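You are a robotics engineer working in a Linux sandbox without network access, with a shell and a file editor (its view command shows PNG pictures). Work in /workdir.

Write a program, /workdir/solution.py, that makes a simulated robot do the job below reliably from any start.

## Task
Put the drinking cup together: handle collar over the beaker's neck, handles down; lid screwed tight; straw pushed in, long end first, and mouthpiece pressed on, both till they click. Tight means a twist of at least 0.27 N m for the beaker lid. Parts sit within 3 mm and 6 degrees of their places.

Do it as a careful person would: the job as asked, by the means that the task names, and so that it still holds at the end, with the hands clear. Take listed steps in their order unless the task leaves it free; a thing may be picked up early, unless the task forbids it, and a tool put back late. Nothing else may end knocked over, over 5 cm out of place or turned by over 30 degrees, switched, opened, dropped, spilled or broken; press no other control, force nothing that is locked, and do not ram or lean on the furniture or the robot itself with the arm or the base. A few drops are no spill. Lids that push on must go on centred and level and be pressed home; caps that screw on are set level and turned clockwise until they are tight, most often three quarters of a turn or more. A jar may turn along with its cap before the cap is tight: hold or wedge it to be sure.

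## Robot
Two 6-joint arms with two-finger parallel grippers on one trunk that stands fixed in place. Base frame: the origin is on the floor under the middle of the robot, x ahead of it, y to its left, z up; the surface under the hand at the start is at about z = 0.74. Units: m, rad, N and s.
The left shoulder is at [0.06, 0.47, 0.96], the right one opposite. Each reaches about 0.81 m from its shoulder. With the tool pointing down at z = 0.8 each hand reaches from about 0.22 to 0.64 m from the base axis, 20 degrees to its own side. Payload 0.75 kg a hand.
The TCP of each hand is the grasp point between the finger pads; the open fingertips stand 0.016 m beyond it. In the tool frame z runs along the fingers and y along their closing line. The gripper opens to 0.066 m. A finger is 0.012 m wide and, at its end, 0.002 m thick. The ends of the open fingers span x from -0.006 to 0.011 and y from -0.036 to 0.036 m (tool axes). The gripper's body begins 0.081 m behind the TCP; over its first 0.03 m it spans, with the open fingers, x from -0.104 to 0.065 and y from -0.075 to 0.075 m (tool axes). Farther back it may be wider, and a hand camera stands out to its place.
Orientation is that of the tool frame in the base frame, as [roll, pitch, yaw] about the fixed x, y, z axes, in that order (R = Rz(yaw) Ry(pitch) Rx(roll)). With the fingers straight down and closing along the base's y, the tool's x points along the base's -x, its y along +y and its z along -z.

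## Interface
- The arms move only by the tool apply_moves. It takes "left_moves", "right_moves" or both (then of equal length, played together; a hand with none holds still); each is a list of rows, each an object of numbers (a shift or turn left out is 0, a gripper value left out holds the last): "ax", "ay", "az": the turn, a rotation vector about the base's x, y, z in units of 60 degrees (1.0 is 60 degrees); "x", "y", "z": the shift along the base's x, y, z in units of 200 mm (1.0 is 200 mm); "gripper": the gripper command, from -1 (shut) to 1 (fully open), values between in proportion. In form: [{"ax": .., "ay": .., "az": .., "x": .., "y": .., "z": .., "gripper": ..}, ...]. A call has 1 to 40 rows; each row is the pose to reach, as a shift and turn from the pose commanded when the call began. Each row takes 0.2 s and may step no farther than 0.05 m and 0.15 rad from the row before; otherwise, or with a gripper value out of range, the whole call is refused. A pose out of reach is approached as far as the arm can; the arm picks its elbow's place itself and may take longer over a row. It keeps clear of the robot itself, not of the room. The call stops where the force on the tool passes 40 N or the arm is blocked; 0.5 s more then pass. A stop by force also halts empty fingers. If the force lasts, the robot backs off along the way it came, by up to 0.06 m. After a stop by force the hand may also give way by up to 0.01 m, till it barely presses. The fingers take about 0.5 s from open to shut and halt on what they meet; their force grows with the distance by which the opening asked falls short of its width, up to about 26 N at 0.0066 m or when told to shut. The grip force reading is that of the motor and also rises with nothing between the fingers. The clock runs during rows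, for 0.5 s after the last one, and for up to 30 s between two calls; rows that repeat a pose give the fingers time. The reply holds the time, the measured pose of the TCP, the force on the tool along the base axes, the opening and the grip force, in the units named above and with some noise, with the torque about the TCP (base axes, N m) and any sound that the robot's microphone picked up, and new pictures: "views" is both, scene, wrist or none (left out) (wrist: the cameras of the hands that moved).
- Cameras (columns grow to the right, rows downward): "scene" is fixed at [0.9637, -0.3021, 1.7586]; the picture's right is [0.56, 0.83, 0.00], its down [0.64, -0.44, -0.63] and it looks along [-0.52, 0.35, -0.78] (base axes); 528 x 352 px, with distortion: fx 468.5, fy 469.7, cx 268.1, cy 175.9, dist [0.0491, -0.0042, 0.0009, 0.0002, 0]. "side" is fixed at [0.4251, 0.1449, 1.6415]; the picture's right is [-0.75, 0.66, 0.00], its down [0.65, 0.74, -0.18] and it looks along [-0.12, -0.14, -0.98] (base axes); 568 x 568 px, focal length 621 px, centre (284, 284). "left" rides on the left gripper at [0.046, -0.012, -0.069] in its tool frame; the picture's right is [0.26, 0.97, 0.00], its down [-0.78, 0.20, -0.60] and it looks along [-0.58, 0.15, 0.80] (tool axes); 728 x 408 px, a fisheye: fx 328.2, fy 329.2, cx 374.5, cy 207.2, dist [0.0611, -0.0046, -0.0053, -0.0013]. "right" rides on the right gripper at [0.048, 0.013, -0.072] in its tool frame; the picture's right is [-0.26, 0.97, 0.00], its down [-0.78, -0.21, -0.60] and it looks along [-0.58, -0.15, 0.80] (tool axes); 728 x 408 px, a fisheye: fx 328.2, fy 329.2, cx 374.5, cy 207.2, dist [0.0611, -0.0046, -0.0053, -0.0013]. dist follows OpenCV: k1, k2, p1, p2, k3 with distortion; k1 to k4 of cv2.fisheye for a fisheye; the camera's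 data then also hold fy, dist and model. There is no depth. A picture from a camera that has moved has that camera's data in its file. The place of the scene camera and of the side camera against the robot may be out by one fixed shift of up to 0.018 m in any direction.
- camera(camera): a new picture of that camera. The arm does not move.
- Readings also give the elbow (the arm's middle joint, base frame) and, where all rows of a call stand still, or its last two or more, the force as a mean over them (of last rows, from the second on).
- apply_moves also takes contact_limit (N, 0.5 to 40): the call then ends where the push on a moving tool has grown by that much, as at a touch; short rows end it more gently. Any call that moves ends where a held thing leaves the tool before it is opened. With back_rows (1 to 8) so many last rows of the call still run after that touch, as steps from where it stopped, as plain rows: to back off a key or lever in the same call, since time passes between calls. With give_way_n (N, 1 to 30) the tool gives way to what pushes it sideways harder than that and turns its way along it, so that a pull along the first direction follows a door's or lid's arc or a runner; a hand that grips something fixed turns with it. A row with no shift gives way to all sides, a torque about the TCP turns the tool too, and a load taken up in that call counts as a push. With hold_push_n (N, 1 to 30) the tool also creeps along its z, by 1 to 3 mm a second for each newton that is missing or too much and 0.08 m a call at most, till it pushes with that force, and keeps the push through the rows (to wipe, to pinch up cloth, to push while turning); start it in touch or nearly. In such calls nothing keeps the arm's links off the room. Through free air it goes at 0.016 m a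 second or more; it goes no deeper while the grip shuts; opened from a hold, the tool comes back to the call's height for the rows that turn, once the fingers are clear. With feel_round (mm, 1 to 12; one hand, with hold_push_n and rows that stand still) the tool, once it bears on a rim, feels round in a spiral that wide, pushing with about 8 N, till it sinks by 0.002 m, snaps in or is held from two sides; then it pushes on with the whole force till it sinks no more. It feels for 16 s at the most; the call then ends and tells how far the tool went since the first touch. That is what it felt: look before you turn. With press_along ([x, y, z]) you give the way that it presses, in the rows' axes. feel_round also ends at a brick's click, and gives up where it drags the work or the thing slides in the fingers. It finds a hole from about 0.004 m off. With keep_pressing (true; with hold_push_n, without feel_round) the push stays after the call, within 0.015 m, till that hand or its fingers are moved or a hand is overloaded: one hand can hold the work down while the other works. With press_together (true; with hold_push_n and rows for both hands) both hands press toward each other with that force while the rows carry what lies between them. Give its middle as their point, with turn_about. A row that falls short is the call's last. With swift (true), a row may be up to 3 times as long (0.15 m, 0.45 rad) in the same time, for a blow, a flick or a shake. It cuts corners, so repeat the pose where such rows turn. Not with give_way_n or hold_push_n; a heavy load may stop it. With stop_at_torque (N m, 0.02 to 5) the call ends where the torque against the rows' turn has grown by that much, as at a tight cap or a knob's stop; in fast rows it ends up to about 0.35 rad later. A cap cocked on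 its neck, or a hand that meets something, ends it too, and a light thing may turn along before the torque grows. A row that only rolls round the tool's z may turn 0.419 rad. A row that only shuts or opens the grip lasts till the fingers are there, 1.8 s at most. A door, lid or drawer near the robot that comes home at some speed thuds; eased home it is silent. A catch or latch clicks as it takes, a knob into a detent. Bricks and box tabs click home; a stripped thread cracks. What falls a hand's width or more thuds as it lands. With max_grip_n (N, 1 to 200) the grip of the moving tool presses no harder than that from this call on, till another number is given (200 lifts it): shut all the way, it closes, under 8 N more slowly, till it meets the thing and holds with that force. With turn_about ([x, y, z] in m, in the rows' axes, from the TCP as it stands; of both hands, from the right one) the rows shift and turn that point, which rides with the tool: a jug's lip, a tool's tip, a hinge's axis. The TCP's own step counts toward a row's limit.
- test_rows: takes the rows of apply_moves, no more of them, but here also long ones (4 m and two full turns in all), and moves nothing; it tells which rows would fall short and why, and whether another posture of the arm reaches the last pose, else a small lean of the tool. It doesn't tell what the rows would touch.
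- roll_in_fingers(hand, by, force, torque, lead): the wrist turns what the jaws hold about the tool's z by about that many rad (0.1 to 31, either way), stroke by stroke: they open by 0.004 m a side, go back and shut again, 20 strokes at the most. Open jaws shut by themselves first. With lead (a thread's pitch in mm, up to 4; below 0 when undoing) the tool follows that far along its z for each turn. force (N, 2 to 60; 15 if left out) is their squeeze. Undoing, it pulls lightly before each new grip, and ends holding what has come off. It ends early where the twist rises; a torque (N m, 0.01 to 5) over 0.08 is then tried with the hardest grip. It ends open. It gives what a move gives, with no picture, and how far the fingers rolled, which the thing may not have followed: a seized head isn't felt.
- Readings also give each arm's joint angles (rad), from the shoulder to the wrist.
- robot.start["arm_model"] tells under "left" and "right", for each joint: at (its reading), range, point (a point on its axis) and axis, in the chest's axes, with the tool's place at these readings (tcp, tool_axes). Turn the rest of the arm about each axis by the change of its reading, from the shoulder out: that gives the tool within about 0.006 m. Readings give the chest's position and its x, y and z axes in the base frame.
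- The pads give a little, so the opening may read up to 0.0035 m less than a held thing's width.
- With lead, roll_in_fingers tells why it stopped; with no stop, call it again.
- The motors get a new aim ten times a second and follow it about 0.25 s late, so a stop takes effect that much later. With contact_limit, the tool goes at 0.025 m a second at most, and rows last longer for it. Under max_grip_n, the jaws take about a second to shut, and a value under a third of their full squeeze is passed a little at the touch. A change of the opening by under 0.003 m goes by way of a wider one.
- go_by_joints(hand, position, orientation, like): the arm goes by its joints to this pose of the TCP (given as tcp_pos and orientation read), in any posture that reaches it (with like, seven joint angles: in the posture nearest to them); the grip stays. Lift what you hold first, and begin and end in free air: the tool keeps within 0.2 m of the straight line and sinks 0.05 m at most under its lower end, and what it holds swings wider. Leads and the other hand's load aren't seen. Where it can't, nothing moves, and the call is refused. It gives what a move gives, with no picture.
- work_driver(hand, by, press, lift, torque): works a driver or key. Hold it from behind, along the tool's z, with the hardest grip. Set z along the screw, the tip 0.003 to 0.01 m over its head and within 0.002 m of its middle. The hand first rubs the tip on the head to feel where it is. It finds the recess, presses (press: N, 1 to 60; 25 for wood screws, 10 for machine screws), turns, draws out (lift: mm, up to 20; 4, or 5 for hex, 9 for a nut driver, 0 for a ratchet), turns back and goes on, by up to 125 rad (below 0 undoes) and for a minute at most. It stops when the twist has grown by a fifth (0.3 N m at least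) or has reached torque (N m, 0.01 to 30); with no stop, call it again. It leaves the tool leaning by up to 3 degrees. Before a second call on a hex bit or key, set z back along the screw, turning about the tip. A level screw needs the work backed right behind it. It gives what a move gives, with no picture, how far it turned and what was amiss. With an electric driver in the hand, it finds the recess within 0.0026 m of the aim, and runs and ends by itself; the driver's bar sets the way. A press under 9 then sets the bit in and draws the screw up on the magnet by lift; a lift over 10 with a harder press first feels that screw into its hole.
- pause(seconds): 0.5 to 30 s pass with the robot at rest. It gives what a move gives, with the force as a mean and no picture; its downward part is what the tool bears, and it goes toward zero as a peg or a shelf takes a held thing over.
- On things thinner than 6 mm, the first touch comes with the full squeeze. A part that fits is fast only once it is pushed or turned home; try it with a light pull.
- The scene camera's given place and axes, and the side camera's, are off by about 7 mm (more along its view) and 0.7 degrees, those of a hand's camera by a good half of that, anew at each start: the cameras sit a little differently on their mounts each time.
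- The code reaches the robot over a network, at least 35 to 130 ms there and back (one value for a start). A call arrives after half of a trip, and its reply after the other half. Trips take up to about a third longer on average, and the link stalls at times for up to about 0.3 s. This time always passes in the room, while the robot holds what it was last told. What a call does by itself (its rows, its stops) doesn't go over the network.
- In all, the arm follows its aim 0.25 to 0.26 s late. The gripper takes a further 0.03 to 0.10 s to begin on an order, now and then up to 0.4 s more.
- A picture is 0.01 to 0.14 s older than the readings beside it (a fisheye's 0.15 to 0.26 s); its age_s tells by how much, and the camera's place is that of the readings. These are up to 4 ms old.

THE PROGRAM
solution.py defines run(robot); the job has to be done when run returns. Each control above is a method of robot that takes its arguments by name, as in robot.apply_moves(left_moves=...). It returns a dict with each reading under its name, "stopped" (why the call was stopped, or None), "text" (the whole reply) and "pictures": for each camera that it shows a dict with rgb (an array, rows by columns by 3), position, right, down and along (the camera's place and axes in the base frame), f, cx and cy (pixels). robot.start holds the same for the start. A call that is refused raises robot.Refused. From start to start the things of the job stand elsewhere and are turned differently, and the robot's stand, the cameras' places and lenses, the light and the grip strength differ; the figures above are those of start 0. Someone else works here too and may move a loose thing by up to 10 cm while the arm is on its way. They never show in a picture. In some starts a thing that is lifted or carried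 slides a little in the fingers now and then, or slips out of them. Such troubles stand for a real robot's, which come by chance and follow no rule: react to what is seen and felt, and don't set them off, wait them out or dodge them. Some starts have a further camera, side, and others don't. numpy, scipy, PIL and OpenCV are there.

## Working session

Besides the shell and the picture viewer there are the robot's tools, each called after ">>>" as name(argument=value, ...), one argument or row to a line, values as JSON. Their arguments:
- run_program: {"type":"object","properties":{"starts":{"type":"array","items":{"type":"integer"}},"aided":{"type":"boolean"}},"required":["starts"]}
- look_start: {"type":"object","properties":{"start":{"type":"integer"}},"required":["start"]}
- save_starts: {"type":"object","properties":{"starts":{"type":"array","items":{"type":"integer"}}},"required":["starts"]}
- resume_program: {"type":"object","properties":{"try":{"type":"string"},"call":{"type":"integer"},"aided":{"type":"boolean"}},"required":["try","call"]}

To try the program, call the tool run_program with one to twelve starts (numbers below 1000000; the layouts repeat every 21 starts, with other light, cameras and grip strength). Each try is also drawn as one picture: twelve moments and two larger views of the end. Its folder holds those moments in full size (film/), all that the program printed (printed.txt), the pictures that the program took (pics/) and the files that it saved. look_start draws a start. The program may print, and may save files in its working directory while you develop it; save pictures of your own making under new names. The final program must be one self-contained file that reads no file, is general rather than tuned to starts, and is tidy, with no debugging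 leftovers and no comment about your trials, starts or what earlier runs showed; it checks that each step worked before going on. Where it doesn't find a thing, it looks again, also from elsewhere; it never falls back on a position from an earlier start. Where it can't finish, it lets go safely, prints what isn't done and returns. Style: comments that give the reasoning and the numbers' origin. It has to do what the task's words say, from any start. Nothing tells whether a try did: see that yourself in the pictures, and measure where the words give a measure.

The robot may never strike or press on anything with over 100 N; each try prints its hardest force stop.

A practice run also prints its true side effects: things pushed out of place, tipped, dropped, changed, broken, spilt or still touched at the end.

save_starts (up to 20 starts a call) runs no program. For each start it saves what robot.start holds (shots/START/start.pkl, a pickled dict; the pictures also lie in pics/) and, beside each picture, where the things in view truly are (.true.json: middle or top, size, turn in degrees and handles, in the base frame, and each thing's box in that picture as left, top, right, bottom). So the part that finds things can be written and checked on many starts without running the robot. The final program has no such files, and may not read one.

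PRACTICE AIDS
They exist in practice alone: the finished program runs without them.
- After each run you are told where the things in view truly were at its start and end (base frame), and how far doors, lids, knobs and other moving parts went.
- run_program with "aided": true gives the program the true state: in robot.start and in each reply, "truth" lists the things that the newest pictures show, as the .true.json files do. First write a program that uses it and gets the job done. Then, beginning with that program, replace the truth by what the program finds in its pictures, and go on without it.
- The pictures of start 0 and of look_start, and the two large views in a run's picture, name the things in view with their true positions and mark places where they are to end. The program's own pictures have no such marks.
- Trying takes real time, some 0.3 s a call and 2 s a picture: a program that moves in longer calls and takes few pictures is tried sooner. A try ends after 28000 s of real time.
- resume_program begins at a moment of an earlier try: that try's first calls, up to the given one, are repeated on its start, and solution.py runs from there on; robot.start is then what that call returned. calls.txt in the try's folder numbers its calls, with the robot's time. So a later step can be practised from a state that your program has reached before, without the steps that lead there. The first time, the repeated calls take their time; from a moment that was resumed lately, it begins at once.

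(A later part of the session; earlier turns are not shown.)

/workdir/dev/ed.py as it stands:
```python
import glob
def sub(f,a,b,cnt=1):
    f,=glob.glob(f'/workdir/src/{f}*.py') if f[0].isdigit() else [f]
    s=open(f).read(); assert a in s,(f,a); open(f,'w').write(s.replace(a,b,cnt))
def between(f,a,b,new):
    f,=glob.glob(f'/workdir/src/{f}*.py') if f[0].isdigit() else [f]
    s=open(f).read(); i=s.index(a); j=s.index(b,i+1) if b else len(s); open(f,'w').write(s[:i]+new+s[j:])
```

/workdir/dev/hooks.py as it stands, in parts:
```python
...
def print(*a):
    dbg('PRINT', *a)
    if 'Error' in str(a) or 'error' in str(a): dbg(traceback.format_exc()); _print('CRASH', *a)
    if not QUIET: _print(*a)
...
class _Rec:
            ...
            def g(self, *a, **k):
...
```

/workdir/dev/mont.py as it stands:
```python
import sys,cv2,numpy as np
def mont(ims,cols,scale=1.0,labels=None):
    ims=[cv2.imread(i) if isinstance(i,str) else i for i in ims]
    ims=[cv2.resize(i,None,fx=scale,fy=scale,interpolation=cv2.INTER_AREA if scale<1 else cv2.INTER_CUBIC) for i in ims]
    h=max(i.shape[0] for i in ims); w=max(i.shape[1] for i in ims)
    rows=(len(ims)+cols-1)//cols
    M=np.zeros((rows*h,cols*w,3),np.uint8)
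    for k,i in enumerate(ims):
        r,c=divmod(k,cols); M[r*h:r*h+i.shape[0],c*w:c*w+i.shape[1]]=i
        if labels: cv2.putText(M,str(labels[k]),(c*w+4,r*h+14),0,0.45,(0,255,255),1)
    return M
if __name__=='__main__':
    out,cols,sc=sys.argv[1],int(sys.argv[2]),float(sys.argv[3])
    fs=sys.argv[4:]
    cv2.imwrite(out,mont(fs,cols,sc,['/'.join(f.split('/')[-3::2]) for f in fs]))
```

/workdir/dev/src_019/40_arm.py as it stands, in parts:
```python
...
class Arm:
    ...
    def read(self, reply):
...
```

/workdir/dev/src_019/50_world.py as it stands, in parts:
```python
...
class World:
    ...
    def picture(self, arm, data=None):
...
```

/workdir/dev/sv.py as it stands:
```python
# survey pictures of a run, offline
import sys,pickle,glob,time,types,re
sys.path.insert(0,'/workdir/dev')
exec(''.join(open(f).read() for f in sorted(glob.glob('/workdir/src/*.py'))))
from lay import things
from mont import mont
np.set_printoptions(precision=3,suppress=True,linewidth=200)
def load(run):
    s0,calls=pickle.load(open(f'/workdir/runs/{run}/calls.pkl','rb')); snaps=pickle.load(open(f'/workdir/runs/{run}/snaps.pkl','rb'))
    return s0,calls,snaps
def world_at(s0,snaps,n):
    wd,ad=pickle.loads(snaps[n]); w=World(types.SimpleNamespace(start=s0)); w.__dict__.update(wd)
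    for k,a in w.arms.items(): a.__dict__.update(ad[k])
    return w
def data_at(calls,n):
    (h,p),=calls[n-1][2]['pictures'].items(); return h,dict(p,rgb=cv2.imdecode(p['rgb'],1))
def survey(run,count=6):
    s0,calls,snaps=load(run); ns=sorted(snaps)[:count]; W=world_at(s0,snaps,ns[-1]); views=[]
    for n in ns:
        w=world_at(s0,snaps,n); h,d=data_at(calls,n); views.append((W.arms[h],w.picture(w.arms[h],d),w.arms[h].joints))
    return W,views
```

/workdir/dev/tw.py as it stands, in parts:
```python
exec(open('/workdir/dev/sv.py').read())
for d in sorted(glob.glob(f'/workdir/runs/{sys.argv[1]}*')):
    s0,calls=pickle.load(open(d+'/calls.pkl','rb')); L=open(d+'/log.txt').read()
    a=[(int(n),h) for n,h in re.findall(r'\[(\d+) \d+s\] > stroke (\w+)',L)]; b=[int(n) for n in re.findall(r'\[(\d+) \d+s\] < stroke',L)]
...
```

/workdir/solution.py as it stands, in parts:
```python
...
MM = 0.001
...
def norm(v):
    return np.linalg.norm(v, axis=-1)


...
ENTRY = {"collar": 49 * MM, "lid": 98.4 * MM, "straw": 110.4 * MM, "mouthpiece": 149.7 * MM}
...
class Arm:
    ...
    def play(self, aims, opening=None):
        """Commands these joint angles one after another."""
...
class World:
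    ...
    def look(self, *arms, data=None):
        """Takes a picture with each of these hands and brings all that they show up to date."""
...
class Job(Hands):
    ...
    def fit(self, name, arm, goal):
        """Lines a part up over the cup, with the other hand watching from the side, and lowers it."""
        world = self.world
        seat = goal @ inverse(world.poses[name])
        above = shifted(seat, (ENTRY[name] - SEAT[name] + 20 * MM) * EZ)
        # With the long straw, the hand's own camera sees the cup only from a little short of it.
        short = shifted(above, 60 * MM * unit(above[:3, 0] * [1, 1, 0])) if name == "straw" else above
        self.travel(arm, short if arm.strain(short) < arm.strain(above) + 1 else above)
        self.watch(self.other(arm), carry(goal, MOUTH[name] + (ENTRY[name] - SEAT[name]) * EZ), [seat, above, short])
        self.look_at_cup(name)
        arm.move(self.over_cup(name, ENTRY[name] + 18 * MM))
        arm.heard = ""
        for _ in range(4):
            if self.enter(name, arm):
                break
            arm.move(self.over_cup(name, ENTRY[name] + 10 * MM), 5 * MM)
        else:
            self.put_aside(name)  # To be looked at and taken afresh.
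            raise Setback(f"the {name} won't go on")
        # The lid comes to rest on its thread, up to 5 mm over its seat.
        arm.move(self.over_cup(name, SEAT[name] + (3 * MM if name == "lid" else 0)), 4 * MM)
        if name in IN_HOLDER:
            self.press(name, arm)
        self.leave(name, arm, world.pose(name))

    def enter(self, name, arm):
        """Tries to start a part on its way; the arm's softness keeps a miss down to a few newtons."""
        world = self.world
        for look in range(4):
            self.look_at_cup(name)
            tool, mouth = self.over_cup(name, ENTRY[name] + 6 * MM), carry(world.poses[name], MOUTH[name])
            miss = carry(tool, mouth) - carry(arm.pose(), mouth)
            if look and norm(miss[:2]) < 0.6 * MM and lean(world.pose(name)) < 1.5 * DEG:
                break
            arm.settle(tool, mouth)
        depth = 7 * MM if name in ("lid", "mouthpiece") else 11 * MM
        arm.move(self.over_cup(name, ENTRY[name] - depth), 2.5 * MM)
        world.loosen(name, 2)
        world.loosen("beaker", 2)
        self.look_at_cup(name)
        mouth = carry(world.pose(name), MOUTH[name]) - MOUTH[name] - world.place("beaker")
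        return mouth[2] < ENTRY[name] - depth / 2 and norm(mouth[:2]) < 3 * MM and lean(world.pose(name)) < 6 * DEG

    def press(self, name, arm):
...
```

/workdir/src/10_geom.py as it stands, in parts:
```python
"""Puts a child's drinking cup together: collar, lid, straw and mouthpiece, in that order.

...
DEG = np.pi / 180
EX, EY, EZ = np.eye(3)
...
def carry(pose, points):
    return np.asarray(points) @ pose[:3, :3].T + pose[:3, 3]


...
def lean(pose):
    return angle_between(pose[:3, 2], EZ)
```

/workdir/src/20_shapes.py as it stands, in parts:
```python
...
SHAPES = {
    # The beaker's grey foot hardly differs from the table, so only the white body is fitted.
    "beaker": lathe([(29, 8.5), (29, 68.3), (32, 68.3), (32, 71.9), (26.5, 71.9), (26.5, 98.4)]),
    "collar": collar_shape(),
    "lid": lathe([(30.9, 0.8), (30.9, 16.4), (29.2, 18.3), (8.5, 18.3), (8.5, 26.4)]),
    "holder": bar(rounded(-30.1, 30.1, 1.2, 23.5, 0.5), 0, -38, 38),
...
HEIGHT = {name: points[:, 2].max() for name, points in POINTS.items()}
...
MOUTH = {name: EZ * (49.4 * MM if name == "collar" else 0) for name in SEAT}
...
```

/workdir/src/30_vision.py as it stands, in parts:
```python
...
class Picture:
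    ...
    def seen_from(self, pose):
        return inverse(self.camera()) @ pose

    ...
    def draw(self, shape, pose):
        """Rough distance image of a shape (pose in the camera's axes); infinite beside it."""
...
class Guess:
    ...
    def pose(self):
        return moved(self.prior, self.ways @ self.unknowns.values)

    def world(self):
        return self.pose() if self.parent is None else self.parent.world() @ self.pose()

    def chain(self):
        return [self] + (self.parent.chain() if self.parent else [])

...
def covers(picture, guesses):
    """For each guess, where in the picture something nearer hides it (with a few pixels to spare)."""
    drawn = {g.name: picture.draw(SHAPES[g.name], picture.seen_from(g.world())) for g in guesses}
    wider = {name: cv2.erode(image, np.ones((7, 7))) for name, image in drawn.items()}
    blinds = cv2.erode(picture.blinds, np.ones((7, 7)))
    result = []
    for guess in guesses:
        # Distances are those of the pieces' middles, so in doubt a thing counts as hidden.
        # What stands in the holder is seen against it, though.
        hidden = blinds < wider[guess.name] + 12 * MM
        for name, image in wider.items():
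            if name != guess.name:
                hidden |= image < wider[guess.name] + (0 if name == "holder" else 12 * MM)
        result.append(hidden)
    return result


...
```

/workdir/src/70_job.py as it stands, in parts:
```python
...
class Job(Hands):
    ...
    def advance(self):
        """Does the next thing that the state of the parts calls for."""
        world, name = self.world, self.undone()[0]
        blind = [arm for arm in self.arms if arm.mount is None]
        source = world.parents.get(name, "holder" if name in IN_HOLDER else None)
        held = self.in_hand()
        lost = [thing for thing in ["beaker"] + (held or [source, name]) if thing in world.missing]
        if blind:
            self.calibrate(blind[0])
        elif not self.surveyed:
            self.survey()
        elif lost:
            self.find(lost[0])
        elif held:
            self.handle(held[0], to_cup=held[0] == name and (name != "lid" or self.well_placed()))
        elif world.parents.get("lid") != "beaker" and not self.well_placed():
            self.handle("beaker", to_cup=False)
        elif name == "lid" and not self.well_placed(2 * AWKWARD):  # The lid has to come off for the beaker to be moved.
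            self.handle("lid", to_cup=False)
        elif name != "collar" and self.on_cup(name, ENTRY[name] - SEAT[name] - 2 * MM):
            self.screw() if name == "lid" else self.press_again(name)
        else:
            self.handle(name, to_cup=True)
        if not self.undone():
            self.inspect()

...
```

```bash
cd /workdir && python3 -c "
import cv2,numpy as np
cv2.imwrite('/tmp/m.png',np.hstack([cv2.imread('runs/022_start118/ov/0226_left.jpg'),cv2.imread('runs/022_start124/ov/0204_right.jpg')]))"
```

```text
(no output)
```

View /tmp/m.png

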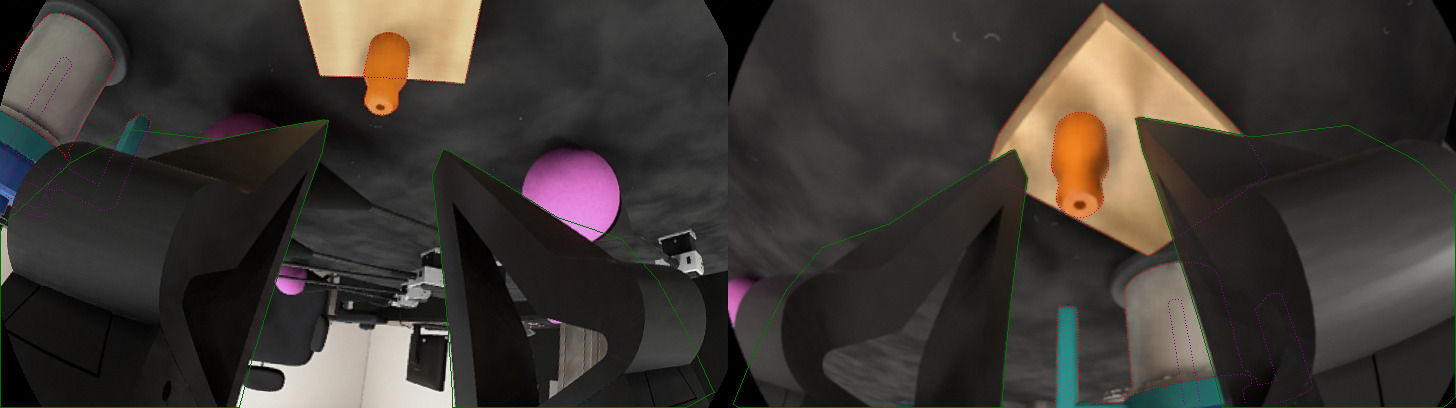

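```bash
cd /workdir && cat > /tmp/e.py <<'E'
exec(open('/workdir/dev/ed.py').read())
sub('30','''    drawn = {g.name: picture.draw(SHAPES[g.name], picture.seen_from(g.world())) for g in guesses}
''','''    things = {link for guess in guesses for link in guess.chain() if link.name}  # With those that they ride on.
    drawn = {thing.name: picture.draw(SHAPES[thing.name], picture.seen_from(thing.world())) for thing in things}
''')
sub('70','''        lost = [thing for thing in ["beaker"] + (held or [source, name]) if thing in world.missing]
''','''        needed = held if "beaker" in held else held + ["beaker", source, name]
        lost = [thing for thing in needed if thing in world.missing]
''')
E
python3 /tmp/e.py; cat > dev/en.py <<'E'
exec(open('/workdir/dev/sv.py').read())
np.set_printoptions(precision=1)
for d in sorted(sum([glob.glob(f'/workdir/runs/{a}*') for a in sys.argv[2:]],[])):
    run=d.split('/')[-1]; s0,calls,snaps=load(run); L=open(d+'/log.txt').read(); ns=sorted(snaps)
    for (n0,name,h),(n1,ok) in zip(re.findall(r'\[(\d+) \d+s\] > enter (\w+) (\w+)',L),re.findall(r'\[(\d+) \d+s\] < enter (\w+)',L)):
        if not re.match(sys.argv[1],name+ok): continue
        n1=int(n1); o=f'{run[-3:]} {name[:3]} {ok[0]} l{sum(int(n0)<n<n1 for n in ns)}'
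        def st(w):
            b={"straw":"lid","mouthpiece":"straw"}.get(name,"beaker"); m=carry(w.pose(name),MOUTH[name])-carry(w.pose(b),HEIGHT[b]*EZ)
            return f' | {m[0]*1e3:.1f} {m[1]*1e3:.1f} z{m[2]*1e3:.1f} t{lean(w.pose(name))/DEG:.0f}'
        w=world_at(s0,snaps,ns[ns.index(n1)-1]); w.arms[h].read(calls[n1-4][2]); o+=st(w)
        w.arms[h].read(calls[n1-3][2]); o+=st(w)[:-3]+f" F{calls[n1-3][2][h+'_contact_force'][2]:.0f}"
        print(o+st(world_at(s0,snaps,n1)))
E
OMP_NUM_THREADS=1 python3 dev/en.py '.*False|mouth' 021 022
```

```text
Traceback (most recent call last):
  File "/workdir/dev/en.py", line 11, in <module>
    w=world_at(s0,snaps,ns[ns.index(n1)-1]); w.arms[h].read(calls[n1-4][2]); o+=st(w)
                                             ~~~~~~~~~~~~~~^^^^^^^^^^^^^^^^
  File "<string>", line 763, in read
KeyError: 'right_tcp_pos'
```

```bash
cd /workdir && sed -i "s/w.arms\[h\].read(calls\[n1-4\]\[2\]);/calls[n1-4][0]=='camera' or w.arms[h].read(calls[n1-4][2]);/" dev/en.py && OMP_NUM_THREADS=1 python3 dev/en.py '.*False|mouth' 021 022
```

```text
105 mou F l3 | 0.2 0.1 z5.8 t0 | 1.4 0.8 z-2.4 F3 | 1.1 0.2 z-1.5 t1
105 mou F l2 | 0.2 0.0 z6.5 t0 | 0.7 1.8 z-0.7 F8 | 0.2 0.7 z-1.2 t1
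105 mou T l2 | -0.0 0.2 z6.4 t0 | 0.3 -0.2 z-8.0 F3 | 0.2 -0.4 z-7.9 t0
106 mou T l2 | -0.1 0.0 z5.7 t0 | -0.9 -1.3 z-9.3 F1 | 0.1 -0.2 z-10.2 t0
107 mou T l4 | 0.0 0.1 z4.5 t0 | -0.2 -1.0 z-7.1 F4 | 0.6 -1.1 z-6.2 t0
108 mou T l3 | 0.3 -0.5 z5.0 t0 | 0.2 -0.3 z-6.9 F4 | 0.1 -0.3 z-7.3 t0
109 mou T l2 | -0.3 0.1 z6.9 t0 | 0.3 0.2 z-7.7 F4 | 0.2 0.1 z-8.0 t0
110 mou T l2 | -0.0 0.0 z7.7 t0 | 0.4 0.2 z-6.2 F4 | 0.2 0.3 z-6.3 t0
111 mou T l2 | -0.2 0.0 z6.1 t0 | -0.3 0.1 z-7.8 F2 | -0.1 0.2 z-8.0 t0
112 mou T l2 | 0.0 -0.6 z5.8 t0 | 0.1 -0.3 z-5.8 F4 | 0.1 -0.4 z-5.7 t0
113 str F l3 | -0.2 0.1 z7.0 t0 | 1.6 1.8 z-0.9 F6 | 0.8 1.3 z-0.9 t1
113 mou T l2 | -0.1 -0.1 z7.0 t0 | 0.1 -0.7 z-8.8 F4 | -0.0 -0.5 z-8.8 t0
114 lid F l4 | -1.2 -0.5 z4.1 t0 | -0.7 -1.2 z-1.4 F15 | -1.1 -1.4 z-1.2 t0
114 mou T l2 | -0.5 -0.1 z6.1 t0 | 0.1 -0.2 z-5.8 F3 | 0.2 -0.2 z-6.0 t0
115 mou T l2 | 0.2 -0.0 z4.8 t0 | -0.5 -0.3 z-9.9 F4 | 0.0 0.1 z-9.9 t0
116 mou T l2 | -0.5 -0.0 z5.2 t1 | 0.7 0.3 z-8.3 F2 | 0.4 0.1 z-8.0 t0
117 mou F l2 | -0.5 0.2 z5.4 t1 | 1.1 0.8 z-1.5 F1 | 0.6 0.6 z-1.7 t0
117 mou F l2 | -0.4 -0.4 z6.0 t1 | 0.7 0.1 z-3.9 F2 | 0.3 0.3 z-3.9 t0
117 mou T l2 | -0.4 -0.2 z5.4 t0 | -0.5 0.3 z-8.7 F3 | -0.3 0.1 z-8.9 t1
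118 mou T l2 | -0.3 0.5 z5.4 t0 | 0.9 -0.1 z-5.9 F4 | 0.8 0.1 z-5.5 t1
119 str F l4 | -0.2 -0.4 z5.3 t0 | 3.6 7.7 z0.6 F14 | 0.5 -0.8 z0.4 t2
119 str F l4 | 0.3 1.0 z4.7 t0 | 2.7 3.9 z-1.0 F5 | 1.7 0.7 z-0.7 t0
119 mou T l3 | 0.0 -0.3 z5.5 t1 | -0.4 0.5 z-8.1 F1 | 0.4 -0.6 z-7.6 t2
120 str F l4 | 0.4 -0.0 z5.3 t0 | 1.0 0.8 z-3.2 F1 | -0.3 -0.3 z-2.9 t0
120 str F l4 | 1.0 0.3 z4.9 t0 | -0.0 1.0 z-5.1 F2 | -0.1 0.2 z-5.0 t0
120 mou T l3 | 0.2 0.4 z6.1 t0 | -0.1 -1.4 z-8.3 F0 | -0.0 -0.4 z-8.3 t0
121 mou T l2 | 0.0 -0.1 z5.4 t0 | 0.2 0.8 z-8.4 F4 | -0.1 0.4 z-8.3 t0
122 mou T l2 | 0.0 -0.1 z6.0 t0 | 0.3 -0.4 z-6.8 F4 | 0.1 -0.5 z-5.7 t0
123 mou T l3 | -0.4 -0.1 z5.7 t1 | 0.7 0.2 z-6.3 F3 | 0.5 0.0 z-6.6 t0
124 mou F l4 | 0.1 0.3 z4.6 t0 | -0.4 -1.0 z-1.6 F7 | -0.2 -0.6 z-1.1 t1
124 mou T l4 | -0.5 0.3 z2.4 t1 | -0.6 -0.0 z-9.5 F2 | -0.9 -0.6 z-8.8 t1
125 lid F l3 | 0.1 0.2 z7.0 t0 | 1.7 1.4 z-0.2 F10 | 1.8 1.6 z-0.1 t0
125 str F l4 | -0.0 -0.4 z5.2 t0 | 0.5 -0.9 z-5.3 F2 | -0.2 -1.3 z-5.1 t1
125 mou T l4 | 0.2 0.0 z5.7 t0 | 0.2 -0.1 z-7.3 F3 | 0.4 -0.2 z-6.9 t0
```

```bash
cd /workdir && cat > /tmp/e.py <<'E'
exec(open('/workdir/dev/ed.py').read())
sub('70','''        for _ in range(4):
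            if self.enter(name, arm):''','''        for _ in range(6):  # The joints stick and slip by about as much as the parts have play.
            if self.enter(name, arm):''')
sub('70','''        return mouth[2] < ENTRY[name] - depth / 2 and norm(mouth[:2]) < 3 * MM and lean(world.pose(name)) < 6 * DEG
''','''        # Standing on the rim, a part seems up to 2 mm deep; the wide collar, tipping, twice that.
        inside = ENTRY[name] - mouth[2] > (5.5 if name == "collar" else 3.5) * MM
        return inside and norm(mouth[:2]) < 3 * MM and lean(world.pose(name)) < 6 * DEG
''')
E
python3 /tmp/e.py; python3 dev/lint.py; cat src/*.py > solution.py; cp -r src dev/src_023
cat > /tmp/r.py <<'E'
exec(open('/workdir/dev/sv.py').read())
for run,n in (('022_start118',226),('022_start124',204)):
    s0,calls,snaps=load(run); ns=sorted(snaps); w=world_at(s0,snaps,ns[ns.index(n)-1]); h,d=data_at(calls,n)
    w.arms[h].read(calls[n-2][2]); w.look(w.arms[h],data={h:d}); print(run,w.missing,w.seen)
E
OMP_NUM_THREADS=1 python3 /tmp/r.py; grep -nEi 'open\(|pickle|truth|\bstart [0-9]|practice|debug|TODO' solution.py
```

```text
blank runs 0 lines 2044
022_start118 set() {'holder', 'mouthpiece', 'collar'}
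022_start124 set() {'holder', 'mouthpiece', 'collar'}
735:# How far an arm's truth may lie from its readings: six joint zeros, the pose of its base, the
```

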